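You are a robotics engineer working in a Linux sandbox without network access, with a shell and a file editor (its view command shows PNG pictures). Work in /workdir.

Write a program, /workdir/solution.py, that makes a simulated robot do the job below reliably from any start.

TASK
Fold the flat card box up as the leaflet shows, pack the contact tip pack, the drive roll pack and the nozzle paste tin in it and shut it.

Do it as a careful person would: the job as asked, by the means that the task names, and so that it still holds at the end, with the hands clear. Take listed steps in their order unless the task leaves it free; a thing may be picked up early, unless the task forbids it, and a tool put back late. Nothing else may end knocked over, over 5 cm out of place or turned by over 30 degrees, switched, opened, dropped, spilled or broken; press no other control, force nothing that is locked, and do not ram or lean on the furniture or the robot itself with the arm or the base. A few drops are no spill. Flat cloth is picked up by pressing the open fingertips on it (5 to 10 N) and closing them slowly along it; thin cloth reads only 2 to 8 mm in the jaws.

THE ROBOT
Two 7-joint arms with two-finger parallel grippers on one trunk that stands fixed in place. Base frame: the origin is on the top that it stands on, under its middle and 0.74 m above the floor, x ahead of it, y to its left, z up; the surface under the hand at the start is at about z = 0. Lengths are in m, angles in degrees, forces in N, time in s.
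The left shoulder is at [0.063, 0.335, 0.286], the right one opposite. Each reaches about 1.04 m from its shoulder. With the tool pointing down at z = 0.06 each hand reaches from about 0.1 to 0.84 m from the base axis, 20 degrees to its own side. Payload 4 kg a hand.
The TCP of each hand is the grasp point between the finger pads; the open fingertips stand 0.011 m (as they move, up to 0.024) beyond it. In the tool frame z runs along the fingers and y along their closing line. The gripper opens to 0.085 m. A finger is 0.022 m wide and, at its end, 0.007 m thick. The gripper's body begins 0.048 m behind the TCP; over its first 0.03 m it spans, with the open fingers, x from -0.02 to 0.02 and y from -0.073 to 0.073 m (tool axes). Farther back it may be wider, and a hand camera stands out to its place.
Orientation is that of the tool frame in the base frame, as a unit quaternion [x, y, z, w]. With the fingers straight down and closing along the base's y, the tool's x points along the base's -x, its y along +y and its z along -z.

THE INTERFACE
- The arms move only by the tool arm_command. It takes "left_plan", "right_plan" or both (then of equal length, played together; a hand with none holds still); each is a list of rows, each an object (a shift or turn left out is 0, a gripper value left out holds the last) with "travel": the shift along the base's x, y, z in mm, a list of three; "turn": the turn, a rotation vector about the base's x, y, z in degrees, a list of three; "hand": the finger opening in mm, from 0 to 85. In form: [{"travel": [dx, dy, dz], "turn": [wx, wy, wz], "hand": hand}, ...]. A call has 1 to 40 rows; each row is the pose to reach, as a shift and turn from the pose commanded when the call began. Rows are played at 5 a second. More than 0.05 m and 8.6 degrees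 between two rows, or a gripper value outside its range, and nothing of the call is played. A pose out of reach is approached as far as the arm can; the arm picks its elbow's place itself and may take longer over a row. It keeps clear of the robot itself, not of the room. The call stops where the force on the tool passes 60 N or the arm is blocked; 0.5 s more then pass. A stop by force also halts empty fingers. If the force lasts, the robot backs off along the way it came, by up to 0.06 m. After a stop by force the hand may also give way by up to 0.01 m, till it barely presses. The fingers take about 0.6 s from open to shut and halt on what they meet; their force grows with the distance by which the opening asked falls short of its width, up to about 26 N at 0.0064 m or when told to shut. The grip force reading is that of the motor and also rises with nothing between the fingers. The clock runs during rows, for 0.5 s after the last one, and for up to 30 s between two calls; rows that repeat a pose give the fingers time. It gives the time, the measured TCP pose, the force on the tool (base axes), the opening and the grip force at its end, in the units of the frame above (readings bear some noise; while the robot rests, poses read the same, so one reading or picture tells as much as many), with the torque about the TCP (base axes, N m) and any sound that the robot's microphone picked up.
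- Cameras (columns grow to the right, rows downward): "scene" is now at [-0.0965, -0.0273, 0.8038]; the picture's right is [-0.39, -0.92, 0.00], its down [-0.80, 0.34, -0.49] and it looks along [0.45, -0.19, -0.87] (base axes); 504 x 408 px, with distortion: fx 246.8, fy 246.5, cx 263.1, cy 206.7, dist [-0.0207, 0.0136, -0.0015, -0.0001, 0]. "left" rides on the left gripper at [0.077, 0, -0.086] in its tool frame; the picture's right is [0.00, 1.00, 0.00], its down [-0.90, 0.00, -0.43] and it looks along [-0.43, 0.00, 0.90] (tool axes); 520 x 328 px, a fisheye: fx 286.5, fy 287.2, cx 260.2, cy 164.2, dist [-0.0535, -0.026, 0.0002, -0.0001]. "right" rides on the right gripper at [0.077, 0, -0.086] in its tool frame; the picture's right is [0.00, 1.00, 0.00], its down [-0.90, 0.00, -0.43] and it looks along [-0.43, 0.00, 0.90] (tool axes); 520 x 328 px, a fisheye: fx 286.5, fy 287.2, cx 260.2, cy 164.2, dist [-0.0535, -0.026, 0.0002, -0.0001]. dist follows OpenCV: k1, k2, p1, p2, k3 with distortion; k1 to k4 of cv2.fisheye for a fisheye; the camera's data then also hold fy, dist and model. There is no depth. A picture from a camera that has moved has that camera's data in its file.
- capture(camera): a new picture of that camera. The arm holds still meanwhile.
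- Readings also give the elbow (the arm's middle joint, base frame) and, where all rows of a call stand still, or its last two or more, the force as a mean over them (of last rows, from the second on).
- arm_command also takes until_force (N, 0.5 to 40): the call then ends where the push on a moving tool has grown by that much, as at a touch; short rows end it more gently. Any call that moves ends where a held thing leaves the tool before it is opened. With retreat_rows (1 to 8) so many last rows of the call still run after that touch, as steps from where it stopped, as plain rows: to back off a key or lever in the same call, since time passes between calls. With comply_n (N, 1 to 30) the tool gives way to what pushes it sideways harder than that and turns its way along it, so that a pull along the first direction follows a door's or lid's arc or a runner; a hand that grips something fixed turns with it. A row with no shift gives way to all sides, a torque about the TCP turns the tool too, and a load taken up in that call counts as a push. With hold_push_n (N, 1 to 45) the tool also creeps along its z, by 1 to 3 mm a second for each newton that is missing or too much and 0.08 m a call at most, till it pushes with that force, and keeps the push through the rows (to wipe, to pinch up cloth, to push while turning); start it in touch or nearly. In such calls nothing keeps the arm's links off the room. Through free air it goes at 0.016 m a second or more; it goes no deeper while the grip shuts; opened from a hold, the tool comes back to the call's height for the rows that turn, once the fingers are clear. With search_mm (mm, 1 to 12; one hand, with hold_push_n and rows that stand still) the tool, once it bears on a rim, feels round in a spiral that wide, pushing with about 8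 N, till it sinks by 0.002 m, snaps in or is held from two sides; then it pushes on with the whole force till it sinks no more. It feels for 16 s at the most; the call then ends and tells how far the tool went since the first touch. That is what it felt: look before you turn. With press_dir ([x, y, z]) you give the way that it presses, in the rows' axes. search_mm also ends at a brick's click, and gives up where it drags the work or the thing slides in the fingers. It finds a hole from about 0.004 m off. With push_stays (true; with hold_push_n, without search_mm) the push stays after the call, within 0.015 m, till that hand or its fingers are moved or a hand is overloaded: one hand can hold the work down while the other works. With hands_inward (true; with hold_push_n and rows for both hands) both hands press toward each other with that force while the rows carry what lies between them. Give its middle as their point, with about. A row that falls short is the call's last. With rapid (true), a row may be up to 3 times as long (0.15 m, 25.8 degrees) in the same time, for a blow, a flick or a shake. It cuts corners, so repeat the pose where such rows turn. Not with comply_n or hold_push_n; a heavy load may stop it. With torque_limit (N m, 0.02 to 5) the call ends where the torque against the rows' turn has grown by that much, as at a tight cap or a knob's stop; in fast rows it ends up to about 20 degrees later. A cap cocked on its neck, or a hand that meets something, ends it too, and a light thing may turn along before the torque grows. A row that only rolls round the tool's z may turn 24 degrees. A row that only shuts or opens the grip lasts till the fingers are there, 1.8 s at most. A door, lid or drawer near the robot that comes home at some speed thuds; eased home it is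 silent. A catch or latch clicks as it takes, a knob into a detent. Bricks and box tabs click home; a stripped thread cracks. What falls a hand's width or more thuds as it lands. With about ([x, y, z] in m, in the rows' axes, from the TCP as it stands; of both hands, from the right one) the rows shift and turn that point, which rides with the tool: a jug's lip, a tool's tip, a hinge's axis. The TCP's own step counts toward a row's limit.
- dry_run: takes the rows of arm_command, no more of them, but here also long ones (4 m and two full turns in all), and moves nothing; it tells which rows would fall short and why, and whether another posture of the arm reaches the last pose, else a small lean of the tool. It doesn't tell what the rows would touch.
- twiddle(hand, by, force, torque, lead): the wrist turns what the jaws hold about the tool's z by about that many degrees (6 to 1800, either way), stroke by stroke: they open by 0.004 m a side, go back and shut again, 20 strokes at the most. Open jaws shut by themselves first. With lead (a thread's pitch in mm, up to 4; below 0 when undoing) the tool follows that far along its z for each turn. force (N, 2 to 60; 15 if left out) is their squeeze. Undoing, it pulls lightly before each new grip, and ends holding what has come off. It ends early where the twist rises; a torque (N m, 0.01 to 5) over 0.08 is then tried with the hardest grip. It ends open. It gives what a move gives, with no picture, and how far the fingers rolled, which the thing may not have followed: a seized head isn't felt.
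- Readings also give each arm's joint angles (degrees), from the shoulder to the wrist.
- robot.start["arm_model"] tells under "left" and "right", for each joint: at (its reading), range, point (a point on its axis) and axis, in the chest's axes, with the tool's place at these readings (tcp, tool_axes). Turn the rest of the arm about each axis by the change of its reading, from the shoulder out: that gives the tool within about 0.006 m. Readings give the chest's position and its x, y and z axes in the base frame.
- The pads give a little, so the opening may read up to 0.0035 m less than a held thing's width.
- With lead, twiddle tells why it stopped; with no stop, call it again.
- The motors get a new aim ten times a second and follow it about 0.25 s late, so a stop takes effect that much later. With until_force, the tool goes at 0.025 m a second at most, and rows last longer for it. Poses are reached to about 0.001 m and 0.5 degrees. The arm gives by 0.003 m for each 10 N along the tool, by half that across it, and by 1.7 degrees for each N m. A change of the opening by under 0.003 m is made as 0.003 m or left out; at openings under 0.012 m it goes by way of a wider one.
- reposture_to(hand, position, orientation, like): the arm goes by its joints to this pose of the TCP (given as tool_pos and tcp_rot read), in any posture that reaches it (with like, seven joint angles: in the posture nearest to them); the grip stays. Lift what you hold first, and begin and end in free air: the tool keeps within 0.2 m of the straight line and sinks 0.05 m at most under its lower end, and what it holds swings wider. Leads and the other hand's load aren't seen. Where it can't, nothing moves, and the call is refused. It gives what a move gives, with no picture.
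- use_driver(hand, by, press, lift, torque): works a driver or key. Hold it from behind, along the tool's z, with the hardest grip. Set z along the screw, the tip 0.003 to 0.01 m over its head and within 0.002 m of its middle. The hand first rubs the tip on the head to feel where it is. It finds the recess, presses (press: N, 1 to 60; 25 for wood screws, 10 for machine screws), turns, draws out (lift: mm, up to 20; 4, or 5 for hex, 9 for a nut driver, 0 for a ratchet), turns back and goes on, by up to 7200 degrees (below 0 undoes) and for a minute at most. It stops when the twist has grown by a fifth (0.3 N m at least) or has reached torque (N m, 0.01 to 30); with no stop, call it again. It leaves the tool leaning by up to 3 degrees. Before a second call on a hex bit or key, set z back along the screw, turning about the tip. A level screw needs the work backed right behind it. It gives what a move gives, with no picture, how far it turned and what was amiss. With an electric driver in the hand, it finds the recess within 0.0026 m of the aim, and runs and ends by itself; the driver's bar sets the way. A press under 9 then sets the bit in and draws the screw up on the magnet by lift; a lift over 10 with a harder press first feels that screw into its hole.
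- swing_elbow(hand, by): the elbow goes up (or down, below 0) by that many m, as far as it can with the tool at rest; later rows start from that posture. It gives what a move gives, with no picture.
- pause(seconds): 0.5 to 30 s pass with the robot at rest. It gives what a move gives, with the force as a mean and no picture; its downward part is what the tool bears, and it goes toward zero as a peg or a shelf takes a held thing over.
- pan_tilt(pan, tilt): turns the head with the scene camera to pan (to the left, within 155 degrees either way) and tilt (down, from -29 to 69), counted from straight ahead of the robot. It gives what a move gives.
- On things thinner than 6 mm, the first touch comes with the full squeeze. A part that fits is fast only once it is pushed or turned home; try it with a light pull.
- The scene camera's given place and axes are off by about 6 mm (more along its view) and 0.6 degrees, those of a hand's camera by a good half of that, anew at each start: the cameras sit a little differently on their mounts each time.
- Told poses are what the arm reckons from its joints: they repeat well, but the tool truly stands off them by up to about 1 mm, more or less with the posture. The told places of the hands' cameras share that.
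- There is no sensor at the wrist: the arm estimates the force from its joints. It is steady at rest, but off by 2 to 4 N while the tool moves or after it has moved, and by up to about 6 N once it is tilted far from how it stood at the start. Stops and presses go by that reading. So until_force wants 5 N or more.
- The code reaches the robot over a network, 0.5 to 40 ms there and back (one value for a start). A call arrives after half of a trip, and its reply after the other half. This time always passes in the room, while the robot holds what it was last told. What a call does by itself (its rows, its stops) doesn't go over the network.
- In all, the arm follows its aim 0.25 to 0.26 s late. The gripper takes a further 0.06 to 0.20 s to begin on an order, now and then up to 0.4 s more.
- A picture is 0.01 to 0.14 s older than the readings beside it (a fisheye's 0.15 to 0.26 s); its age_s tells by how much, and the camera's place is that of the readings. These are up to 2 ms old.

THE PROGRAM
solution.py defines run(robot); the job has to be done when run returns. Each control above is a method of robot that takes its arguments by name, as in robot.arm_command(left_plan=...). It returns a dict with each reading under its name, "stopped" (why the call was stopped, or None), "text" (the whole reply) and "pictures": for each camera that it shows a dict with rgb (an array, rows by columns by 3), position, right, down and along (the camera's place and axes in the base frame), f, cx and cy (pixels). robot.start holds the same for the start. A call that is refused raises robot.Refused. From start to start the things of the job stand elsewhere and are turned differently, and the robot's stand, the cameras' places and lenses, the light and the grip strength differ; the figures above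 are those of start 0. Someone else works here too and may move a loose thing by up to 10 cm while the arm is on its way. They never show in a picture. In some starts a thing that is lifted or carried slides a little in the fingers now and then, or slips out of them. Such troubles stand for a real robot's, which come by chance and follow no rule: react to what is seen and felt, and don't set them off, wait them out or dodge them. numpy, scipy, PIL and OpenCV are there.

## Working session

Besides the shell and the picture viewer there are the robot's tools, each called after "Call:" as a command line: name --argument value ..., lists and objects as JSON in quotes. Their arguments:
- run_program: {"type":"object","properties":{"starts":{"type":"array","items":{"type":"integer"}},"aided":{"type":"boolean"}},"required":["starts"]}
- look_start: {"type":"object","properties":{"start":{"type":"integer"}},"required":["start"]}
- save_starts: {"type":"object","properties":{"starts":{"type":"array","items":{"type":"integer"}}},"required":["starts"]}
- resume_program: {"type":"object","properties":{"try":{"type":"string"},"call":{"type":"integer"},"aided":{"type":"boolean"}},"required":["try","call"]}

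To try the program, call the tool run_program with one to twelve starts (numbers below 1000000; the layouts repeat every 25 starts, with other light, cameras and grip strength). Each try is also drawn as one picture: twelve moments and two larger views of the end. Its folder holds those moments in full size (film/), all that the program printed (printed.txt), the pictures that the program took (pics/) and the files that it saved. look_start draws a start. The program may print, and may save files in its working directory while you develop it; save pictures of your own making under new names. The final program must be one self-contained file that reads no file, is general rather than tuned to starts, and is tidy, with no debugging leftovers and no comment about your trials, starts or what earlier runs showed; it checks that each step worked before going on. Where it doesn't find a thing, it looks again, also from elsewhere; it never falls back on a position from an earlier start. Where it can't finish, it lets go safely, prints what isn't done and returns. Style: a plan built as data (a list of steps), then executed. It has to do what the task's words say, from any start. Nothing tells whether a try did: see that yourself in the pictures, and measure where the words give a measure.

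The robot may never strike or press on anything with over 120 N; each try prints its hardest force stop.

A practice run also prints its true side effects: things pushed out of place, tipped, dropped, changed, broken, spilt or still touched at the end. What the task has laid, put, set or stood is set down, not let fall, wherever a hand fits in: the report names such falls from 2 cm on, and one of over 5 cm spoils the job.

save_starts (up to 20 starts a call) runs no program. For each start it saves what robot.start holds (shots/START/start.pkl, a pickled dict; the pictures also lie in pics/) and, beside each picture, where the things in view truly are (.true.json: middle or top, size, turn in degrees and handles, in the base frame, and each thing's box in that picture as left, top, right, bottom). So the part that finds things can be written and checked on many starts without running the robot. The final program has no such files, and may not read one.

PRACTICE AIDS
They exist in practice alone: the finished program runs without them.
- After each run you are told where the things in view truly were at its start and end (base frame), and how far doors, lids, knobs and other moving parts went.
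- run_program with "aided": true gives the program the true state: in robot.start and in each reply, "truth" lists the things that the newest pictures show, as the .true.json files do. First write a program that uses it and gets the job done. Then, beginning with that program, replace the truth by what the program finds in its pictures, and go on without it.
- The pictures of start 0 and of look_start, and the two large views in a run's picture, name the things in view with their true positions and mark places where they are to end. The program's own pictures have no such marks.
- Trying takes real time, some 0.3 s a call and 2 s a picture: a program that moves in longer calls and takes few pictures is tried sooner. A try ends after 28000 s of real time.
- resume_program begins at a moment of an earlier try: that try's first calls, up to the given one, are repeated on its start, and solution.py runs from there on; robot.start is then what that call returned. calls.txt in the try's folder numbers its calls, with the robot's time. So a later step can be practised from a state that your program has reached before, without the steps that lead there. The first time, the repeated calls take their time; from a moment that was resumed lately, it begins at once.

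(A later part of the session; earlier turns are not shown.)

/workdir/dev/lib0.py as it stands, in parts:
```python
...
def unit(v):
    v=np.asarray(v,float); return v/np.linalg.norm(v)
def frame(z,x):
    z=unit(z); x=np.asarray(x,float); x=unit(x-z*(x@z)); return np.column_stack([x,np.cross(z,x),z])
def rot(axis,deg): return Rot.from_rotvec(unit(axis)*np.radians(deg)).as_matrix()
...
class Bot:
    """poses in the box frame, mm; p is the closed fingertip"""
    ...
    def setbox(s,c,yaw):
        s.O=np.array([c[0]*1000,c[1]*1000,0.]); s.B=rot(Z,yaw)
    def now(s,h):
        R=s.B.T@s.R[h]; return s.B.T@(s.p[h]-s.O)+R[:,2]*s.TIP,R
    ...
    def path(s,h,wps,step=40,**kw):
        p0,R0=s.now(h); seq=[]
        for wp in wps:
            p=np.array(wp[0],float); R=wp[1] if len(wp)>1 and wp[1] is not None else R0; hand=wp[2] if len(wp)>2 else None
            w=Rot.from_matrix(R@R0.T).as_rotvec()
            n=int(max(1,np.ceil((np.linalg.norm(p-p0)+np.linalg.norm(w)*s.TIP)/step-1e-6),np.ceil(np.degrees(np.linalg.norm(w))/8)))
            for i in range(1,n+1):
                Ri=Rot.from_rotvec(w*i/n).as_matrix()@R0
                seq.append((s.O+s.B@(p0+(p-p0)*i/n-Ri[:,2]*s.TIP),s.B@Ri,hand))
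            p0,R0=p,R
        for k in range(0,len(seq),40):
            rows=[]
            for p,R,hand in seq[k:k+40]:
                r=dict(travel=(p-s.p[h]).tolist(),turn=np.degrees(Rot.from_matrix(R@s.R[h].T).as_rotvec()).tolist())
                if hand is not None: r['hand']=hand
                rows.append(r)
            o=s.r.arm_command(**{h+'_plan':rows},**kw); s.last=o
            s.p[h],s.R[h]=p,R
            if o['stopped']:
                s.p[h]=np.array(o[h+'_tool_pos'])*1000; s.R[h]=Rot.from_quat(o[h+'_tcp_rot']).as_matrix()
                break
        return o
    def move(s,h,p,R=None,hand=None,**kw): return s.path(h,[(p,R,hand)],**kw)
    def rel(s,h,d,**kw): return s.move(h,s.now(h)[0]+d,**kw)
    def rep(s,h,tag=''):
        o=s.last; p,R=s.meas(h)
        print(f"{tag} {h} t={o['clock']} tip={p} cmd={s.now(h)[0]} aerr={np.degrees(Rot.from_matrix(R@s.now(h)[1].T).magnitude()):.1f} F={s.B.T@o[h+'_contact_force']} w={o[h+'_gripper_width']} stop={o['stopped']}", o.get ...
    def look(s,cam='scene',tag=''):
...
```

```bash
cd /workdir; cat > dev/kin.py <<'E'
SIGN={'left':np.array([-1,1,1,1,1,1,1.]),'right':np.array([1,1,-1,1,-1,1,-1.])}
SHOULDER={'left':np.array([60,330,285.8]),'right':np.array([60,-330,285.8])}
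LO=np.array([-175,-126,-175,2,-175,-117,-175.]); HI=np.array([175,126,175,145,175,117,175.])
UP,FORE,HAND=420.8,314.3,309.5
def Rz(a):
    c,s=np.cos(a),np.sin(a); o=np.zeros(np.shape(a)+(3,3)); o[...,0,0]=c;o[...,0,1]=-s;o[...,1,0]=s;o[...,1,1]=c;o[...,2,2]=1; return o
def Ry(a):
    c,s=np.cos(a),np.sin(a); o=np.zeros(np.shape(a)+(3,3)); o[...,0,0]=c;o[...,0,2]=s;o[...,2,0]=-s;o[...,2,2]=c;o[...,1,1]=1; return o
def ik_all(h,tcp,R,psi=np.radians(np.arange(-90,91,5.))):
    S=SHOULDER[h]; W=tcp-HAND*R[:,2]; d=W-S; D=np.linalg.norm(d); n=d/D
    if D>=UP+FORE or D<110: return np.zeros((0,7)),np.zeros((0,3))
    a=(UP**2-FORE**2+D*D)/(2*D); r=np.sqrt(UP**2-a*a)
    u=unit(Z-n*n[2]); v=np.cross(n,u)
    E=S+a*n+r*(np.cos(psi)[:,None]*u+np.sin(psi)[:,None]*v)
    e=(E-S)/UP; f=(W-E)/FORE; out=[]
    for s2 in(1,-1):
        t1=np.arctan2(s2*e[:,1],s2*e[:,0]); t2=s2*np.arccos(e[:,2]); A=Rz(t1)@Ry(t2)
        g=np.einsum('nji,nj->ni',A,f); t3=np.arctan2(g[:,1],g[:,0]); t4=np.arccos(np.clip(g[:,2],-1,1))
        M=np.swapaxes(A@Rz(t3)@Ry(t4),1,2)@(R*[-1,-1,1])
        for s6 in(1,-1):
            t5=np.arctan2(s6*M[:,1,2],s6*M[:,0,2]); t6=s6*np.arccos(np.clip(M[:,2,2],-1,1)); t7=np.arctan2(s6*M[:,2,1],-s6*M[:,2,0])
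            out.append(np.degrees(np.stack([t1,t2,t3,t4,t5,t6,t7],1))*SIGN[h])
    return np.vstack(out),np.tile(E,(4,1))
def ik(h,tcp,R):
    q,E=ik_all(h,tcp,R)
    if not len(q): return None,-99
    m=np.minimum(q-LO,HI-q)
    sc=np.minimum(m,40).sum(1)+E[:,2]*0.3-1000*(m.min(1)<2)-0.1*np.abs(q[:,[0,2,4]]).sum(1)
    i=np.argmax(sc); return q[i],m[i].min()
E
cat >> dev/lib0.py <<'E'
    def repo(s,h,p,R):
        tcp=s.O+s.B@(np.array(p,float)-R[:,2]*s.TIP); Rw=s.B@R
        q,m=ik(h,tcp,Rw)
        o=s.r.reposture_to(hand=h,position=(tcp/1000).tolist(),orientation=Rot.from_matrix(Rw).as_quat().tolist(),like=q.tolist()); s.last=o
        print('repo',h,q,round(m),o[h+'_joint angles'],o['clock'])
        s.p[h],s.R[h]=tcp,Rw
        return o
E
python3 - <<'E'
s=open('/workdir/dev/lib0.py').read()
s=s.replace("if o['stopped']:","if 'out of reach' in o['text']: print([l for l in o['text'].split('\\n') if 'out of reach' in l])\n            if o['stopped'] or 'out of reach' in o['text']:")
open('/workdir/dev/lib0.py','w').write(s)
E
cat dev/lib0.py dev/kin.py > /tmp/t.py; cat >> /tmp/t.py <<'E'
R=Rot.from_quat([0.724, 0.69, 0.0, 0.001]).as_matrix()
q,E=ik_all('left',np.array([324.1,-200.5,269.7]),R)
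i=np.argmin(np.abs(q-[42.4, 71.0, -110.5, 51.2, 87.1, 117.4, 175.0]).sum(1)); print(q[i],E[i])
R=Rot.from_quat([-0.327, 0.929, 0.164, -0.059]).as_matrix()
q,E=ik_all('right',np.array([302.5,-407,26.6]),R)
i=np.argmin(np.abs(q-[-17.4, 38.0, 13.6, 126.0, -25.2, 38.6, -88.8]).sum(1)); print(q[i],E[i])
B=rot(Z,39);O=np.array([281,-350,0])
for p in([157,20,0],[157,20,150]):
  R=B@frame(-Z,X); print(ik('left',O+B@p+24*Z,R))
E
python3 /tmp/t.py
cat dev/lib0.py dev/kin.py > solution.py; cat >> solution.py <<'E'
def run(robot):
    t0=time.time()
    b=Bot(robot)
    T={t['name']:t for t in robot.start['truth']}
    B=T['flat card box']; b.setbox(B['centre'],B['yaw'])
    Rr=rot(X,20)@frame(-Z,-X)
    b.move('right',[-20,-50,150],Rr,0)
    b.move('right',[-20,-50,12]); b.rep('right')
    o=b.move('right',[-20,-50,-5],until_force=8,step=3); b.rep('right')
    b.rel('right',[0,0,-2]); b.rep('right')
    Rl=frame(-Z,X)
    b.repo('left',[157,40,300],Rl)
    o=b.move('left',[157,40,10],Rl,0); b.rep('left')
    o=b.move('left',[157,40,-5],until_force=6,step=2); b.rep('left')
    for i in range(4):
        b.rel('left',[0,0,1.0]); b.rep('left')
    b.look('left')
    print(time.time()-t0)
E
```

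```text
[  39.1   65.7 -100.6   52.6   76.   112.4  176. ] [357.8  88.3 458.8]
[-15.5  38.8  16.  125.5 -27.4  39.4 -86.7] [ 314.1 -400.6  613.7]
(array([ 59.7,  63.1,   0. ,  54. ,  -0. ,  63. , -98.7]), np.float64(51.97712381737352))
(array([ 59.7,  54.8,   0. ,  43.3,  -0. ,  81.8, -98.7]), np.float64(35.172612440287566))
```

Call:
run_program --starts '[12]' --aided true

```text
start 12: the program ran to its end; ended at 26 s after 12 calls; force stops 0; side effects: spares box is still touched; picture: runs/007_start12/film.png
truly, at the start (base frame, m): flat card box middle [0.281, -0.35, 0.002], turned 39.0 degrees; contact tip pack middle [0.43, -0.714, 0.009], turned -146.0 degrees; flat card box inside top [0.28, -0.348, 0.003], turned 39.0 degrees; drive roll pack middle [0.392, -0.583, 0.009], turned -179.0 degrees; nozzle paste tin middle [0.612, -0.626, 0.01], turned -98.0 degrees; leaflet middle [0.491, -0.063, 0.133], turned -47.0 degrees; flat card box inner wall middle [0.383, -0.476, 0.002], turned to -0.0 degrees (shut 90.0, open 0.0); flat card box wall top middle [0.365, -0.453, 0.002], turned to -0.0 degrees (shut 90.0, open 0.0); flat card box front wall middle [0.346, -0.43, 0.002], turned to -0.0 degrees (shut 90.0, open 0.0); flat card box right front ear middle [0.434, -0.358, 0.002], turned to -0.0 degrees (shut 90.0, open 0.0); flat card box left front ear middle [0.258, -0.5, 0.002], turned to -0.0 degrees (shut 90.0, open 0.0); flat card box right side middle [0.369, -0.278, 0.002], turned to -0.0 degrees (shut 90.0, open 0.0); flat card box left side middle [0.193, -0.421, 0.002], turned to -0.0 degrees (shut 90.0, open 0.0); flat card box right back ear middle [0.305, -0.199, 0.002], turned to 0.0 degrees (shut 90.0,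 open 0.0)
truly, at the end (base frame, m): flat card box middle [0.281, -0.35, 0.002], turned 39.0 degrees; contact tip pack middle [0.43, -0.714, 0.009], turned -146.0 degrees; flat card box inside top [0.28, -0.348, 0.003], turned 39.0 degrees; drive roll pack middle [0.392, -0.583, 0.009], turned -179.0 degrees; nozzle paste tin middle [0.612, -0.626, 0.01], turned -98.0 degrees; flat card box front wall middle [0.346, -0.43, 0.002], turned to 0.0 degrees (shut 90.0, open 0.0); flat card box right side middle [0.369, -0.279, 0.002], turned to 0.0 degrees (shut 90.0, open 0.0); flat card box right back ear middle [0.305, -0.199, 0.002], turned to 0.0 degrees (shut 90.0, open 0.0); flat card box wall top middle [0.365, -0.453, 0.002], turned to -0.0 degrees (shut 90.0, open 0.0); flat card box left front ear middle [0.258, -0.5, 0.002], turned to 0.0 degrees (shut 90.0, open 0.0); flat card box inner wall middle [0.383, -0.476, 0.002], turned to -0.0 degrees (shut 90.0, open 0.0); flat card box left side middle [0.193, -0.421, 0.002], turned to 0.0 degrees (shut 90.0, open 0.0); flat card box right front ear middle [0.434, -0.358, 0.002], turned to 0.0 degrees (shut 90.0, open 0.0); flat card box back wall middle [0.216, -0.269, 0.002], turned to 0.0 degrees (shut 90.0, open 0.0); flat card box right lid wing middle [0.232, -0.126, 0.002], turned to -0.0 degrees (shut 90.0, open 0.0); flat card box left back ear middle [0.129, -0.341, 0.002], turned to 0.0 degrees (shut 90.0, open 0.0)
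truly, parts that move: flat card box inner wall turns from 90 (shut) to 0 (open) degrees: -0 at the start, -0 to -0 on the way, -0 at the end; flat card box wall top turns from 90 (shut) to 0 (open) degrees: -0 at the start, -0 to -0 on the way, -0 at the end; flat card box front wall turns from 90 (shut) to 0 (open) degrees: -0 at the start, -0 to -0 on the way, 0 at the end; flat card box right front ear turns from 90 (shut) to 0 (open) degrees: -0 at the start, -0 to -0 on the way, 0 at the end; flat card box left front ear turns from 90 (shut) to 0 (open) degrees: -0 at the start, -0 to -0 on the way, 0 at the end; flat card box right side turns from 90 (shut) to 0 (open) degrees: -0 at the start, -0 to -0 on the way, 0 at the end; flat card box left side turns from 90 (shut) to 0 (open) degrees: -0 at the start, -0 to -0 on the way, 0 at the end; flat card box right back ear turns from 90 (shut) to 0 (open) degrees: 0 at the start, 0 to 0 on the way, 0 at the end
 right t=3.4 tip=[-20.1 -50.3  11.8] cmd=[-20. -50.  12.] aerr=0.3 F=[1.5 0.9 1. ] w=0.0 stop=None 
 right t=5.1 tip=[-19.2 -49.9   4.2] cmd=[-19.2 -49.9   4.2] aerr=0.0 F=[ 2.1 -0.8  3. ] w=0.0 stop=stopped in row 6 (right hand): the force on the tool changed by as much as was asked; the commanded pose now lies on the row's line, as far along as the tool got 
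 right t=5.8 tip=[-19.4 -49.9   3.9] cmd=[-19.2 -49.9   2.2] aerr=0.1 F=[ 3.1 -0.7  5.8] w=0.0 stop=None 
repo left [ 60.   52.8   0.   19.9  -0.  107.3 -99. ] 10 [60.1, 52.5, 1.4, 20.6, -1.1, 106.8, -98.4] 18.6
 left t=20.9 tip=[157.1  40.4   9.2] cmd=[157.  40.  10.] aerr=0.2 F=[ 0.3  0.  -2. ] w=0.0 stop=None 
 left t=23.2 tip=[157.   39.9   0. ] cmd=[157.   39.9   0. ] aerr=0.0 F=[0.3 0.7 0.6] w=0.0 stop=stopped in row 8 (left hand): the force on the tool changed by as much as was asked; the commanded pose now lies on the row's line, as far along as the tool got 
 left t=23.9 tip=[157.   39.9   0.7] cmd=[157.   39.9   1. ] aerr=0.0 F=[ 0.3  0.7 -0.9] w=0.0 stop=None 
 left t=24.6 tip=[156.9  40.2   1.9] cmd=[157.   39.9   2. ] aerr=0.1 F=[-0.  -0.4 -2. ] w=0.0 stop=None 
 left t=25.4 tip=[157.1  40.    2.8] cmd=[157.   39.9   3. ] aerr=0.1 F=[-0.5  0.8 -1.9] w=0.0 stop=None 
 left t=26.1 tip=[156.9  40.1   3.8] cmd=[157.   39.9   4. ] aerr=0.0 F=[-0.1 -0.9 -2.4] w=0.0 stop=None 
  look  BOX [0. 0. 2.] yaw 39.0 tilt 0
30.600257635116577
```

```bash
cd /workdir; python3 - <<'E'
s=open('/workdir/dev/lib0.py').read()
s=s.replace("stop={o['stopped']}\", o.get('sound',''))","stop={(o['stopped'] or '')[:30]}\", [l for l in o['text'].split('\\n') if 'sound' in l or 'heard' in l])")
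s=s.replace('''f"{tag} {h} t={o['clock']} tip={p} cmd={s.now(h)[0]} aerr={np.degrees(Rot.from_matrix(R@s.now(h)[1].T).magnitude()):.1f} F''','''f"{tag} {h[0]} t={o['clock']} tip={p} err={p-s.now(h)[0]} F''')
open('/workdir/dev/lib0.py','w').write(s)
E
cat dev/lib0.py dev/kin.py > solution.py; cat >> solution.py <<'E'
def run(robot):
    b=Bot(robot)
    b.setbox([.281,-.350],39)
    L='left'
    b.move(L,[153,40,1])
    for x in (151,150,149):
        b.move(L,[x,40,1]); b.rep(L)
    def P(a,r=51.5):
        a=np.radians(a); return [86.5+11+r*np.cos(a),40,1+r*np.sin(a)]
    for a0,a1 in((0,10),(10,20),(20,35)):
        b.path(L,[(P(a),) for a in np.arange(a0+2.5,a1+.1,2.5)]); b.rep(L); b.look(L,a1)
    b.rel(L,[20,0,0]); b.look(L,'released')
    robot.pause(seconds=5); b.look(L,'5s')
E
```

```text
(no output)
```

Call:
resume_program --try "runs/007_start12" --call 8 --aided true

```text
start 12: the program ran to its end; ended at 38 s after 14 calls; force stops 0; side effects: spares box is still touched; picture: runs/008_start12/film.png
truly, at the start (base frame, m): flat card box middle [0.281, -0.35, 0.002], turned 39.0 degrees; contact tip pack middle [0.43, -0.714, 0.009], turned -146.0 degrees; flat card box inside top [0.28, -0.348, 0.003], turned 39.0 degrees; drive roll pack middle [0.392, -0.583, 0.009], turned -179.0 degrees; nozzle paste tin middle [0.612, -0.626, 0.01], turned -98.0 degrees; leaflet middle [0.491, -0.063, 0.133], turned -47.0 degrees; flat card box inner wall middle [0.383, -0.476, 0.002], turned to -0.0 degrees (shut 90.0, open 0.0); flat card box wall top middle [0.365, -0.453, 0.002], turned to -0.0 degrees (shut 90.0, open 0.0); flat card box front wall middle [0.346, -0.43, 0.002], turned to -0.0 degrees (shut 90.0, open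 0.0); flat card box right front ear middle [0.434, -0.358, 0.002], turned to -0.0 degrees (shut 90.0, open 0.0); flat card box left front ear middle [0.258, -0.5, 0.002], turned to -0.0 degrees (shut 90.0, open 0.0); flat card box right side middle [0.369, -0.278, 0.002], turned to -0.0 degrees (shut 90.0, open 0.0); flat card box left side middle [0.193, -0.421, 0.002], turned to -0.0 degrees (shut 90.0, open 0.0); flat card box right back ear middle [0.305, -0.199, 0.002], turned to 0.0 degrees (shut 90.0, open 0.0)
truly, at the end (base frame, m): flat card box middle [0.28, -0.35, 0.002], turned 39.0 degrees; contact tip pack middle [0.43, -0.714, 0.009], turned -146.0 degrees; flat card box inside top [0.279, -0.349, 0.003], turned 39.0 degrees; drive roll pack middle [0.392, -0.583, 0.009], turned -179.0 degrees; nozzle paste tin middle [0.612, -0.626, 0.01], turned -98.0 degrees; flat card box front wall middle [0.346, -0.43, 0.002], turned to 0.0 degrees (shut 90.0, open 0.0); flat card box right side middle [0.368, -0.279, 0.002], turned to 1.0 degrees (shut 90.0, open 0.0); flat card box wall top middle [0.365, -0.453, 0.002], turned to -0.0 degrees (shut 90.0, open 0.0); flat card box right back ear middle [0.303, -0.199, 0.002], turned to -0.0 degrees (shut 90.0, open 0.0); flat card box left front ear middle [0.258, -0.501, 0.002], turned to 0.0 degrees (shut 90.0, open 0.0); flat card box inner wall middle [0.383, -0.476, 0.002], turned to -0.0 degrees (shut 90.0, open 0.0); flat card box left side middle [0.193, -0.422, 0.002], turned to 0.0 degrees (shut 90.0, open 0.0); flat card box right front ear middle [0.433, -0.358, 0.002], turned to 0.0 degrees (shut 90.0, open 0.0); flat card box back wall middle [0.215, -0.271, 0.002], turned to 0.0 degrees (shut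 90.0, open 0.0); flat card box right lid wing middle [0.23, -0.127, 0.002], turned to 0.0 degrees (shut 90.0, open 0.0); leaflet middle [0.491, -0.063, 0.133], turned -47.0 degrees
truly, parts that move: flat card box inner wall turns from 90 (shut) to 0 (open) degrees: -0 at the start, -0 to -0 on the way, -0 at the end; flat card box wall top turns from 90 (shut) to 0 (open) degrees: -0 at the start, -0 to -0 on the way, -0 at the end; flat card box front wall turns from 90 (shut) to 0 (open) degrees: -0 at the start, -0 to -0 on the way, 0 at the end; flat card box right front ear turns from 90 (shut) to 0 (open) degrees: -0 at the start, -0 to -0 on the way, 0 at the end; flat card box left front ear turns from 90 (shut) to 0 (open) degrees: -0 at the start, -0 to -0 on the way, 0 at the end; flat card box right side turns from 90 (shut) to 0 (open) degrees: -0 at the start, -0 to 1 on the way, 1 at the end; flat card box left side turns from 90 (shut) to 0 (open) degrees: -0 at the start, -0 to -0 on the way, 0 at the end; flat card box right back ear turns from 90 (shut) to 0 (open) degrees: 0 at the start, 0 to 0 on the way, -0 at the end
 l t=25.4 tip=[150.7  39.2   0.9] err=[-0.3 -0.8 -0.1] F=[ 0.9  0.  -1.5] w=0.0 stop= []
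 l t=26.1 tip=[150.8  39.3   0.8] err=[ 0.8 -0.7 -0.2] F=[ 0.9  0.  -1.5] w=0.0 stop= []
 l t=26.9 tip=[149.9  40.2   0.8] err=[ 0.9  0.2 -0.2] F=[ 1.7 -0.8 -1.6] w=0.0 stop= []
 l t=28.2 tip=[148.2  39.7  10.2] err=[-0.  -0.3  0.3] F=[ 0.5 -0.  -2.1] w=0.0 stop= []
  look 10 BOX [-0.8  0.6  2. ] yaw 39.0 tilt 0, right side=1
 l t=29.6 tip=[145.8  39.1  18.9] err=[-0.1 -0.9  0.3] F=[ 1.2 -0.9 -2.7] w=0.0 stop= []
  look 20 BOX [-0.8  0.6  2. ] yaw 39.0 tilt 0, right side=1
 l t=31.4 tip=[139.4  39.2  30.5] err=[-0.3 -0.8 -0. ] F=[ 0.7  1.1 -1. ] w=0.0 stop= []
  look 35 BOX [-0.8  0.6  2. ] yaw 39.0 tilt 0, right side=1
  look released BOX [-0.8  0.6  2. ] yaw 39.0 tilt 0, right side=1
  look 5s BOX [-0.8  0.6  2. ] yaw 39.0 tilt 0, right side=1
```

```bash
cd /workdir; cat dev/lib0.py dev/kin.py > solution.py; cat >> solution.py <<'E'
def run(robot):
    b=Bot(robot)
    b.setbox([.281,-.350],39)
    L='left'
    b.rel('right',[0,0,-3]); b.rep('right')
    b.path(L,[([157,40,8],),([155,-50,8],),([155,-50,1],)])
    for x in (151,150,149,148,147):
        b.move(L,[x,-50,1]); b.rep(L)
    b.rep('right')
    def P(a,r=49.5):
        a=np.radians(a); return [86.5+11+r*np.cos(a),-50,1+r*np.sin(a)]
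    for a0,a1 in((0,5),(5,10),(10,20),(20,35)):
        b.path(L,[(P(a),) for a in np.arange(a0+2.5,a1+.1,2.5)]); b.rep(L); b.look(L,a1)
    b.rel(L,[20,0,0]); b.look(L,'released')
    robot.pause(seconds=5); b.look(L,'5s')
E
```

```text
(no output)
```

Call:
resume_program --try "runs/007_start12" --call 8 --aided true

```text
start 12: the program ran to its end; ended at 42 s after 19 calls; force stops 0; side effects: spares box is still touched; picture: runs/009_start12/film.png
truly, at the start (base frame, m): flat card box middle [0.281, -0.35, 0.002], turned 39.0 degrees; contact tip pack middle [0.43, -0.714, 0.009], turned -146.0 degrees; flat card box inside top [0.28, -0.348, 0.003], turned 39.0 degrees; drive roll pack middle [0.392, -0.583, 0.009], turned -179.0 degrees; nozzle paste tin middle [0.612, -0.626, 0.01], turned -98.0 degrees; leaflet middle [0.491, -0.063, 0.133], turned -47.0 degrees; flat card box inner wall middle [0.383, -0.476, 0.002], turned to -0.0 degrees (shut 90.0, open 0.0); flat card box wall top middle [0.365, -0.453, 0.002], turned to -0.0 degrees (shut 90.0, open 0.0); flat card box front wall middle [0.346, -0.43, 0.002], turned to -0.0 degrees (shut 90.0, open 0.0); flat card box right front ear middle [0.434, -0.358, 0.002], turned to -0.0 degrees (shut 90.0, open 0.0); flat card box left front ear middle [0.258, -0.5, 0.002], turned to -0.0 degrees (shut 90.0, open 0.0); flat card box right side middle [0.369, -0.278, 0.002], turned to -0.0 degrees (shut 90.0, open 0.0); flat card box left side middle [0.193, -0.421, 0.002], turned to -0.0 degrees (shut 90.0, open 0.0); flat card box right back ear middle [0.305, -0.199, 0.002], turned to 0.0 degrees (shut 90.0, open 0.0)
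truly, at the end (base frame, m): flat card box middle [0.281, -0.35, 0.002], turned 39.0 degrees; contact tip pack middle [0.43, -0.714, 0.009], turned -146.0 degrees; flat card box inside top [0.28, -0.349, 0.003], turned 39.0 degrees; nozzle paste tin middle [0.612, -0.626, 0.01], turned -98.0 degrees; flat card box front wall middle [0.346, -0.43, 0.002], turned to 0.0 degrees (shut 90.0, open 0.0); flat card box wall top middle [0.364, -0.454, 0.002], turned to -0.0 degrees (shut 90.0, open 0.0); flat card box right side middle [0.369, -0.279, 0.002], turned to 0.0 degrees (shut 90.0, open 0.0); flat card box right front ear middle [0.433, -0.359, 0.002], turned to 0.0 degrees (shut 90.0, open 0.0); flat card box left front ear middle [0.257, -0.501, 0.002], turned to 0.0 degrees (shut 90.0, open 0.0); flat card box inner wall middle [0.383, -0.477, 0.002], turned to -0.0 degrees (shut 90.0, open 0.0); flat card box left side middle [0.193, -0.421, 0.002], turned to 0.0 degrees (shut 90.0, open 0.0); flat card box back wall middle [0.216, -0.27, 0.002], turned to 0.0 degrees (shut 90.0, open 0.0); flat card box right back ear middle [0.304, -0.199, 0.002], turned to 0.0 degrees (shut 90.0, open 0.0); flat card box left back ear middle [0.128, -0.342, 0.002], turned to 0.0 degrees (shut 90.0, open 0.0); leaflet middle [0.491, -0.063, 0.133], turned -47.0 degrees; flat card box lid middle [0.154, -0.194, 0.002], turned to -0.0 degrees (shut 90.0, open 0.0)
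truly, parts that move: flat card box inner wall turns from 90 (shut) to 0 (open) degrees: -0 at the start, -0 to -0 on the way, -0 at the end; flat card box wall top turns from 90 (shut) to 0 (open) degrees: -0 at the start, -0 to -0 on the way, -0 at the end; flat card box front wall turns from 90 (shut) to 0 (open) degrees: -0 at the start, -0 to -0 on the way, 0 at the end; flat card box right front ear turns from 90 (shut) to 0 (open) degrees: -0 at the start, -0 to -0 on the way, 0 at the end; flat card box left front ear turns from 90 (shut) to 0 (open) degrees: -0 at the start, -0 to -0 on the way, 0 at the end; flat card box right side turns from 90 (shut) to 0 (open) degrees: -0 at the start, -0 to 7.1 on the way, 0 at the end; flat card box left side turns from 90 (shut) to 0 (open) degrees: -0 at the start, -0 to -0 on the way, 0 at the end; flat card box right back ear turns from 90 (shut) to 0 (open) degrees: 0 at the start, 0 to 0 on the way, 0 at the end
 r t=24.6 tip=[-19.6 -49.9   3.6] err=[0.2 0.1 2.4] F=[ 1.2 -0.2  8.1] w=0.0 stop= []
 l t=27.2 tip=[151.2 -50.3   1. ] err=[ 0.2 -0.3  0. ] F=[ 0.1 -0.3 -0.6] w=0.0 stop= []
 l t=27.9 tip=[150.3 -50.5   1.1] err=[ 0.3 -0.5  0.1] F=[ 0.3 -0.8 -1.2] w=0.0 stop= []
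 l t=28.6 tip=[150.3 -50.5   1.1] err=[ 1.3 -0.5  0.1] F=[ 1.9 -0.2 -1.1] w=0.0 stop= []
 l t=29.4 tip=[150.1 -50.6   1.1] err=[ 2.1 -0.6  0.1] F=[ 3.7  0.3 -1.1] w=0.0 stop= []
 l t=30.1 tip=[150.1 -50.5   1.2] err=[ 3.1 -0.5  0.2] F=[ 3.8 -1.  -1.5] w=0.0 stop= []
 r t=30.1 tip=[-19.7 -50.    3.5] err=[0.  0.  2.4] F=[ 0.8 -0.3  8.2] w=0.0 stop= []
 l t=31.1 tip=[149.6 -50.7   3.9] err=[ 2.8 -0.7 -1.4] F=[ 5.6 -0.1 -2.5] w=0.0 stop= []
  look 5 BOX [0. 0. 2.] yaw 39.0 tilt 0, right side=3
 l t=32.0 tip=[148.8 -50.5   8. ] err=[ 2.6 -0.5 -1.6] F=[ 3.  -0.3 -3.6] w=0.0 stop= []
  look 10 BOX [0. 0. 2.] yaw 39.0 tilt 0, right side=7
 l t=33.4 tip=[144.  -50.8  18.6] err=[-0.  -0.8  0.7] F=[ 1.   0.1 -2.4] w=0.0 stop= []
  look 20 BOX [0. 0. 2.] yaw 39.0 tilt 0
 l t=35.2 tip=[138.4 -50.2  29.5] err=[ 0.4 -0.2  0.1] F=[ 0.4 -0.9 -2.7] w=0.0 stop= []
  look 35 BOX [0. 0. 2.] yaw 39.0 tilt 0
  look released BOX [0. 0. 2.] yaw 39.0 tilt 0
  look 5s BOX [0. 0. 2.] yaw 39.0 tilt 0
```

```bash
cd /workdir; cat dev/lib0.py dev/kin.py > solution.py; cat >> solution.py <<'E'
def run(robot):
    b=Bot(robot)
    b.setbox([.281,-.350],39)
    L='left'
    b.rel('right',[0,0,-6]); b.rep('right')
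    b.path(L,[([157,40,8],),([155,-50,8],),([155,-50,0],),([150,-50,0],),([147,-50,0],),([144,-50,0],)])
    b.rep(L); b.rep('right')
    def P(a,r=46.5):
        a=np.radians(a); return [86.5+11+r*np.cos(a),-50,0+r*np.sin(a)]
    b.path(L,[(P(a),) for a in np.arange(5,60.1,5)]); b.rep(L); b.look(L,60)
    b.rel(L,[30,0,5]); b.look(L,'released')
    robot.pause(seconds=5); b.look(L,'5s')
E
```

```text
(no output)
```

Call:
resume_program --try "runs/007_start12" --call 8 --aided true

```text
start 12: the program ran to its end; ended at 37 s after 8 calls; force stops 0; side effects: spares box is still touched; picture: runs/010_start12/film.png
truly, at the start (base frame, m): flat card box middle [0.281, -0.35, 0.002], turned 39.0 degrees; contact tip pack middle [0.43, -0.714, 0.009], turned -146.0 degrees; flat card box inside top [0.28, -0.348, 0.003], turned 39.0 degrees; drive roll pack middle [0.392, -0.583, 0.009], turned -179.0 degrees; nozzle paste tin middle [0.612, -0.626, 0.01], turned -98.0 degrees; leaflet middle [0.491, -0.063, 0.133], turned -47.0 degrees; flat card box inner wall middle [0.383, -0.476, 0.002], turned to -0.0 degrees (shut 90.0, open 0.0); flat card box wall top middle [0.365, -0.453, 0.002], turned to -0.0 degrees (shut 90.0, open 0.0); flat card box front wall middle [0.346, -0.43, 0.002], turned to -0.0 degrees (shut 90.0, open 0.0); flat card box right front ear middle [0.434, -0.358, 0.002], turned to -0.0 degrees (shut 90.0, open 0.0); flat card box left front ear middle [0.258, -0.5, 0.002], turned to -0.0 degrees (shut 90.0, open 0.0); flat card box right side middle [0.369, -0.278, 0.002], turned to -0.0 degrees (shut 90.0, open 0.0); flat card box left side middle [0.193, -0.421, 0.002], turned to -0.0 degrees (shut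 90.0, open 0.0); flat card box right back ear middle [0.305, -0.199, 0.002], turned to 0.0 degrees (shut 90.0, open 0.0)
truly, at the end (base frame, m): flat card box middle [0.281, -0.35, 0.002], turned 39.0 degrees; contact tip pack middle [0.43, -0.714, 0.009], turned -146.0 degrees; flat card box inside top [0.28, -0.349, 0.003], turned 39.0 degrees; drive roll pack middle [0.392, -0.583, 0.009], turned -179.0 degrees; nozzle paste tin middle [0.612, -0.626, 0.01], turned -98.0 degrees; flat card box front wall middle [0.346, -0.43, 0.002], turned to 0.0 degrees (shut 90.0, open 0.0); flat card box wall top middle [0.365, -0.454, 0.002], turned to -0.0 degrees (shut 90.0, open 0.0); flat card box right side middle [0.369, -0.279, 0.002], turned to 1.3 degrees (shut 90.0, open 0.0); flat card box right front ear middle [0.433, -0.359, 0.002], turned to 0.0 degrees (shut 90.0, open 0.0); flat card box left front ear middle [0.257, -0.501, 0.002], turned to 0.0 degrees (shut 90.0, open 0.0); flat card box inner wall middle [0.383, -0.476, 0.002], turned to -0.0 degrees (shut 90.0, open 0.0); flat card box left side middle [0.193, -0.421, 0.002], turned to 0.0 degrees (shut 90.0, open 0.0); flat card box back wall middle [0.216, -0.27, 0.002], turned to 0.0 degrees (shut 90.0, open 0.0); flat card box right back ear middle [0.304, -0.199, 0.002], turned to 0.0 degrees (shut 90.0, open 0.0); flat card box left back ear middle [0.129, -0.341, 0.002], turned to 0.0 degrees (shut 90.0, open 0.0); leaflet middle [0.491, -0.063, 0.133], turned -47.0 degrees
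truly, parts that move: flat card box inner wall turns from 90 (shut) to 0 (open) degrees: -0 at the start, -0 to -0 on the way, -0 at the end; flat card box wall top turns from 90 (shut) to 0 (open) degrees: -0 at the start, -0 to -0 on the way, -0 at the end; flat card box front wall turns from 90 (shut) to 0 (open) degrees: -0 at the start, -0 to -0 on the way, 0 at the end; flat card box right front ear turns from 90 (shut) to 0 (open) degrees: -0 at the start, -0 to -0 on the way, 0 at the end; flat card box left front ear turns from 90 (shut) to 0 (open) degrees: -0 at the start, -0 to -0 on the way, 0 at the end; flat card box right side turns from 90 (shut) to 0 (open) degrees: -0 at the start, -0 to 1.3 on the way, 1.3 at the end; flat card box left side turns from 90 (shut) to 0 (open) degrees: -0 at the start, -0 to -0 on the way, 0 at the end; flat card box right back ear turns from 90 (shut) to 0 (open) degrees: 0 at the start, 0 to 0 on the way, 0 at the end
 r t=24.6 tip=[-19.6 -49.9   3.3] err=[0.2 0.1 5.1] F=[ 1.1  0.1 15.4] w=0.0 stop= []
 l t=27.0 tip=[150.1 -50.6   1.1] err=[ 6.1 -0.6  1.1] F=[7.3 2.  0.9] w=0.0 stop= []
 r t=27.0 tip=[-19.6 -49.9   3.3] err=[0.2 0.1 5.1] F=[ 1.2  0.1 15.5] w=0.0 stop= []
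 l t=30.2 tip=[120.3 -49.7  40. ] err=[-0.5  0.3 -0.3] F=[-0.4  0.3 -1.1] w=0.0 stop= []
  look 60 BOX [0. 0. 2.] yaw 39.0 tilt 0, right side=1
  look released BOX [0. 0. 2.] yaw 39.0 tilt 0, right side=1
  look 5s BOX [0. 0. 2.] yaw 39.0 tilt 0, right side=1
```

```bash
cd /workdir; cat dev/lib0.py dev/kin.py > solution.py; cat >> solution.py <<'E'
def run(robot):
    b=Bot(robot)
    b.setbox([.281,-.350],39)
    L='left'
    b.rel('right',[0,0,-6])
    b.path(L,[([157,40,8],),([155,-50,8],),([155,-50,-1],),([150,-50,-1],),([147,-50,-1],),([144,-50,-1],)])
    b.rep(L)
    def P(a,r=46.5):
        a=np.radians(a); return [86.5+11+r*np.cos(a),-50,0+r*np.sin(a)]
    for a in (3,6,9,12,15,18,21,25,30,35):
        b.move(L,P(a)); b.rep(L); b.look(L,a)
E
```

```text
(no output)
```

Call:
resume_program --try "runs/007_start12" --call 8 --aided true

```text
start 12: the program ran to its end; ended at 37 s after 22 calls; force stops 0; side effects: spares box is still touched; picture: runs/011_start12/film.png
truly, at the start (base frame, m): flat card box middle [0.281, -0.35, 0.002], turned 39.0 degrees; contact tip pack middle [0.43, -0.714, 0.009], turned -146.0 degrees; flat card box inside top [0.28, -0.348, 0.003], turned 39.0 degrees; drive roll pack middle [0.392, -0.583, 0.009], turned -179.0 degrees; nozzle paste tin middle [0.612, -0.626, 0.01], turned -98.0 degrees; leaflet middle [0.491, -0.063, 0.133], turned -47.0 degrees; flat card box inner wall middle [0.383, -0.476, 0.002], turned to -0.0 degrees (shut 90.0, open 0.0); flat card box wall top middle [0.365, -0.453, 0.002], turned to -0.0 degrees (shut 90.0, open 0.0); flat card box front wall middle [0.346, -0.43, 0.002], turned to -0.0 degrees (shut 90.0, open 0.0); flat card box right front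 ear middle [0.434, -0.358, 0.002], turned to -0.0 degrees (shut 90.0, open 0.0); flat card box left front ear middle [0.258, -0.5, 0.002], turned to -0.0 degrees (shut 90.0, open 0.0); flat card box right side middle [0.369, -0.278, 0.002], turned to -0.0 degrees (shut 90.0, open 0.0); flat card box left side middle [0.193, -0.421, 0.002], turned to -0.0 degrees (shut 90.0, open 0.0); flat card box right back ear middle [0.305, -0.199, 0.002], turned to 0.0 degrees (shut 90.0, open 0.0)
truly, at the end (base frame, m): flat card box middle [0.281, -0.35, 0.002], turned 39.0 degrees; contact tip pack middle [0.43, -0.714, 0.009], turned -146.0 degrees; flat card box inside top [0.28, -0.349, 0.003], turned 39.0 degrees; drive roll pack middle [0.392, -0.583, 0.009], turned -179.0 degrees; nozzle paste tin middle [0.612, -0.626, 0.01], turned -98.0 degrees; flat card box front wall middle [0.346, -0.431, 0.002], turned to 0.0 degrees (shut 90.0, open 0.0); flat card box right side middle [0.369, -0.279, 0.002], turned to 0.0 degrees (shut 90.0, open 0.0); flat card box right front ear middle [0.433, -0.359, 0.002], turned to 0.0 degrees (shut 90.0, open 0.0); flat card box wall top middle [0.364, -0.454, 0.002], turned to -0.0 degrees (shut 90.0, open 0.0); flat card box left front ear middle [0.257, -0.501, 0.002], turned to 0.0 degrees (shut 90.0, open 0.0); flat card box inner wall middle [0.383, -0.477, 0.002], turned to -0.0 degrees (shut 90.0, open 0.0); flat card box left side middle [0.193, -0.421, 0.002], turned to 0.0 degrees (shut 90.0, open 0.0); flat card box right back ear middle [0.304, -0.199, 0.002], turned to 0.0 degrees (shut 90.0, open 0.0); flat card box back wall middle [0.216, -0.27, 0.002], turned to 0.0 degrees (shut 90.0, open 0.0); flat card box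 left back ear middle [0.128, -0.342, 0.002], turned to 0.0 degrees (shut 90.0, open 0.0); leaflet middle [0.491, -0.063, 0.133], turned -47.0 degrees
truly, parts that move: flat card box inner wall turns from 90 (shut) to 0 (open) degrees: -0 at the start, -0 to -0 on the way, -0 at the end; flat card box wall top turns from 90 (shut) to 0 (open) degrees: -0 at the start, -0 to -0 on the way, -0 at the end; flat card box front wall turns from 90 (shut) to 0 (open) degrees: -0 at the start, -0 to -0 on the way, 0 at the end; flat card box right front ear turns from 90 (shut) to 0 (open) degrees: -0 at the start, -0 to -0 on the way, 0 at the end; flat card box left front ear turns from 90 (shut) to 0 (open) degrees: -0 at the start, -0 to -0 on the way, 0 at the end; flat card box right side turns from 90 (shut) to 0 (open) degrees: -0 at the start, -0 to 13.6 on the way, 0 at the end; flat card box left side turns from 90 (shut) to 0 (open) degrees: -0 at the start, -0 to -0 on the way, 0 at the end; flat card box right back ear turns from 90 (shut) to 0 (open) degrees: 0 at the start, 0 to 0 on the way, 0 at the end
 l t=27.0 tip=[150.2 -50.4  -0.1] err=[ 6.2 -0.4  0.9] F=[7.3 1.4 0.7] w=0.0 stop= []
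 l t=27.8 tip=[150.  -50.5   0.9] err=[ 6.1 -0.5 -1.5] F=[ 7.6  0.3 -3.9] w=0.0 stop= []
  look 3 BOX [0. 0. 2.] yaw 39.0 tilt 0, right side=1
 l t=28.6 tip=[150.1 -50.6   3.1] err=[ 6.3 -0.6 -1.8] F=[ 6.   1.2 -4. ] w=0.0 stop= []
  look 6 BOX [0. 0. 2.] yaw 39.0 tilt 0, right side=3
 l t=29.3 tip=[149.8 -50.4   5.2] err=[ 6.4 -0.4 -2.1] F=[ 7.4 -0.2 -4.3] w=0.0 stop= []
  look 9 BOX [0. 0. 2.] yaw 39.0 tilt 0, right side=6
 l t=30.1 tip=[149.5 -50.5   7.5] err=[ 6.5 -0.5 -2.2] F=[ 5.3 -0.1 -4.2] w=0.0 stop= []
  look 12 BOX [0. 0. 2.] yaw 39.0 tilt 0, right side=8
 l t=30.9 tip=[149.2 -50.    9.5] err=[ 6.7  0.  -2.5] F=[ 6.6 -1.1 -3.6] w=0.0 stop= []
  look 15 BOX [0. 0. 2.] yaw 39.0 tilt 0, right side=11
 l t=31.8 tip=[148.5 -50.6  11.2] err=[ 6.8 -0.6 -3.2] F=[ 7.2 -1.2 -5.3] w=0.0 stop= []
  look 18 BOX [0. 0. 2.] yaw 39.0 tilt 0, right side=12
 l t=32.6 tip=[148.2 -50.3  14. ] err=[ 7.3 -0.3 -2.7] F=[ 5.4  0.5 -3.7] w=0.0 stop= []
  look 21 BOX [0. 0. 2.] yaw 39.0 tilt 0, right side=14
 l t=34.1 tip=[142.3 -51.1  19.2] err=[ 2.7 -1.1 -0.5] F=[ 0.7 -0.4 -0.7] w=0.0 stop= []
  look 25 BOX [0. 0. 2.] yaw 39.0 tilt 0
 l t=35.7 tip=[137.8 -50.3  23.8] err=[ 0.1 -0.3  0.6] F=[ 0.3  0.7 -1.9] w=0.0 stop= []
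  look 30 BOX [0. 0. 2.] yaw 39.0 tilt 0
 l t=36.5 tip=[135.9 -50.3  26.2] err=[ 0.3 -0.3 -0.5] F=[ 0.9 -0.8 -1.1] w=0.0 stop= []
  look 35 BOX [0. 0. 2.] yaw 39.0 tilt 0
```

```bash
cd /workdir; cat dev/lib0.py dev/kin.py > solution.py; cat >> solution.py <<'E'
def run(robot):
    b=Bot(robot)
    b.setbox([.281,-.350],39)
    L='left'
    b.rel('right',[0,0,-9])
    b.path(L,[([157,40,8],),([155,-50,8],),([155,-50,-1],),([150,-50,-1],),([145,-50,-1],),([138,-50,-1],)])
    b.rep(L); b.rep('right')
    def P(a,r=40.5):
        a=np.radians(a); return [86.5+11+r*np.cos(a),-50,0+r*np.sin(a)]
    for a in (10,20,30,40,50,60,70):
        b.path(L,[(P(a-5),),(P(a),)]); b.rep(L); b.look(L,a)
    b.rel(L,[30,0,10]); b.look(L,'released')
    robot.pause(seconds=5); b.look(L,'5s')
E
```

```text
(no output)
```

Call:
resume_program --try "runs/007_start12" --call 8 --aided true

```text
start 12: the program ran to its end; ended at 41 s after 20 calls; force stops 0; side effects: spares box is still touched; picture: runs/012_start12/film.png
truly, at the start (base frame, m): flat card box middle [0.281, -0.35, 0.002], turned 39.0 degrees; contact tip pack middle [0.43, -0.714, 0.009], turned -146.0 degrees; flat card box inside top [0.28, -0.348, 0.003], turned 39.0 degrees; drive roll pack middle [0.392, -0.583, 0.009], turned -179.0 degrees; nozzle paste tin middle [0.612, -0.626, 0.01], turned -98.0 degrees; leaflet middle [0.491, -0.063, 0.133], turned -47.0 degrees; flat card box inner wall middle [0.383, -0.476, 0.002], turned to -0.0 degrees (shut 90.0, open 0.0); flat card box wall top middle [0.365, -0.453, 0.002], turned to -0.0 degrees (shut 90.0, open 0.0); flat card box front wall middle [0.346, -0.43, 0.002], turned to -0.0 degrees (shut 90.0, open 0.0); flat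 card box right front ear middle [0.434, -0.358, 0.002], turned to -0.0 degrees (shut 90.0, open 0.0); flat card box left front ear middle [0.258, -0.5, 0.002], turned to -0.0 degrees (shut 90.0, open 0.0); flat card box right side middle [0.369, -0.278, 0.002], turned to -0.0 degrees (shut 90.0, open 0.0); flat card box left side middle [0.193, -0.421, 0.002], turned to -0.0 degrees (shut 90.0, open 0.0); flat card box right back ear middle [0.305, -0.199, 0.002], turned to 0.0 degrees (shut 90.0, open 0.0)
truly, at the end (base frame, m): flat card box middle [0.281, -0.351, 0.002], turned 39.0 degrees; contact tip pack middle [0.43, -0.714, 0.009], turned -146.0 degrees; flat card box inside top [0.28, -0.349, 0.003], turned 39.0 degrees; drive roll pack middle [0.392, -0.583, 0.009], turned -179.0 degrees; nozzle paste tin middle [0.612, -0.626, 0.01], turned -98.0 degrees; flat card box front wall middle [0.345, -0.431, 0.002], turned to 0.0 degrees (shut 90.0, open 0.0); flat card box wall top middle [0.364, -0.455, 0.002], turned to -0.0 degrees (shut 90.0, open 0.0); flat card box right side middle [0.366, -0.283, 0.016], turned to 32.3 degrees (shut 90.0, open 0.0); flat card box right front ear middle [0.43, -0.363, 0.016], turned to 0.0 degrees (shut 90.0, open 0.0); flat card box left front ear middle [0.257, -0.501, 0.002], turned to 0.0 degrees (shut 90.0, open 0.0); flat card box inner wall middle [0.382, -0.478, 0.002], turned to -0.0 degrees (shut 90.0, open 0.0); flat card box left side middle [0.192, -0.422, 0.002], turned to 0.0 degrees (shut 90.0, open 0.0); flat card box back wall middle [0.216, -0.27, 0.002], turned to 0.0 degrees (shut 90.0, open 0.0); flat card box right back ear middle [0.301, -0.203, 0.016], turned to 0.0 degrees (shut 90.0,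 open 0.0); flat card box left back ear middle [0.128, -0.341, 0.002], turned to 0.0 degrees (shut 90.0, open 0.0); leaflet middle [0.491, -0.063, 0.133], turned -47.0 degrees
truly, parts that move: flat card box inner wall turns from 90 (shut) to 0 (open) degrees: -0 at the start, -0 to -0 on the way, -0 at the end; flat card box wall top turns from 90 (shut) to 0 (open) degrees: -0 at the start, -0 to -0 on the way, -0 at the end; flat card box front wall turns from 90 (shut) to 0 (open) degrees: -0 at the start, -0 to -0 on the way, 0 at the end; flat card box right front ear turns from 90 (shut) to 0 (open) degrees: -0 at the start, -0 to -0 on the way, 0 at the end; flat card box left front ear turns from 90 (shut) to 0 (open) degrees: -0 at the start, -0 to -0 on the way, 0 at the end; flat card box right side turns from 90 (shut) to 0 (open) degrees: -0 at the start, -0 to 70.6 on the way, 32.3 at the end; flat card box left side turns from 90 (shut) to 0 (open) degrees: -0 at the start, -0 to -0 on the way, 0 at the end; flat card box right back ear turns from 90 (shut) to 0 (open) degrees: 0 at the start, 0 to 0 on the way, 0 at the end
 l t=27.0 tip=[149.8 -50.6   0. ] err=[11.8 -0.6  1. ] F=[12.1  1.9  1.1] w=0.0 stop= []
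 r t=27.0 tip=[-19.8 -50.    3. ] err=[-0.1 -0.1  7.8] F=[-0.6  0.  23.7] w=0.0 stop= []
 l t=28.0 tip=[149.2 -50.7   4.7] err=[11.8 -0.7 -2.3] F=[11.6 -0.8 -2.7] w=0.0 stop= []
  look 10 BOX [0. 0. 2.] yaw 39.0 tilt 0, right side=5
 l t=29.0 tip=[148.  -50.4  11.2] err=[12.5 -0.4 -2.6] F=[14.  -0.9 -3.9] w=0.0 stop= []
  look 20 BOX [0. 0. 2.] yaw 39.0 tilt 0, right side=12
 l t=29.9 tip=[145.8 -50.5  18.9] err=[13.3 -0.5 -1.3] F=[12.5  0.5 -1.4] w=0.0 stop= []
  look 30 BOX [-0.6 -0.8  2. ] yaw 39.0 tilt 0, right side=21
 l t=30.9 tip=[141.6 -50.6  27.4] err=[13.1 -0.6  1.4] F=[13.8  1.8  1.9] w=0.0 stop= []
  look 40 BOX [-0.6 -0.8  2. ] yaw 39.0 tilt 0, right side=31
 l t=31.9 tip=[136.1 -51.   35.4] err=[12.6 -1.   4.4] F=[12.9  3.1  4.4] w=0.0 stop= []
  look 50 BOX [-1.4 -0.1  2. ] yaw 39.0 tilt 0, right side=42
 l t=32.9 tip=[128.2 -51.1  42.9] err=[10.4 -1.1  7.8] F=[12.4  2.8  8.8] w=0.0 stop= []
  look 60 BOX [-1.4 -0.1  2. ] yaw 39.0 tilt 0, right side=54
 l t=33.9 tip=[115.6 -50.7  41.9] err=[ 4.3 -0.7  3.8] F=[ 4.1 -1.1  0.1] w=0.0 stop= []
  look 70 BOX [-1.4 -0.1  2. ] yaw 39.0 tilt 0, right side=71
  look released BOX [-1.4 -0.1  2. ] yaw 39.0 tilt 0, right side=32
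  look 5s BOX [-0.6 -0.8  2. ] yaw 39.0 tilt 0, right side=32
```

```bash
cd /workdir; tail -3 runs/012_start12/calls.txt; cat dev/lib0.py dev/kin.py > solution.py; cat >> solution.py <<'E'
def run(robot):
    b=Bot(robot)
    b.setbox([.2805,-.3508],39)
    L='left'
    R0=frame(-Z,X)
    def P(a,r=35):
        # tip such that the lower front corner of the upright finger lies on the outer face of the wall
        a=np.radians(a); return [86.5+11+r*np.cos(a)+1.5*np.sin(a),45,1.5+r*np.sin(a)-1.5*np.cos(a)]
    R=rot(X,-12)@R0
    b.path(L,[([160,45,50],R),([160,45,12],)])
    b.path(L,[([140,45,20],),([125,45,30],),(P(90),)]); b.rep(L); b.look(L,90)
    b.move(L,[150,45,35]); b.look(L,'released')
    for A in (110,130,150,170):
        b.path(L,[(P(a),) for a in range(80,A+1,10)]); b.rep(L); b.look(L,A)
        b.path(L,[(P(a),) for a in range(A-10,79,-10)]+[([135,45,35],)]); b.look(L,'released')
    robot.pause(seconds=20); b.look(L,'20s')
E
```

```text
26 34.9 s capture
27 40.5 s pause
28 40.5 s capture
```

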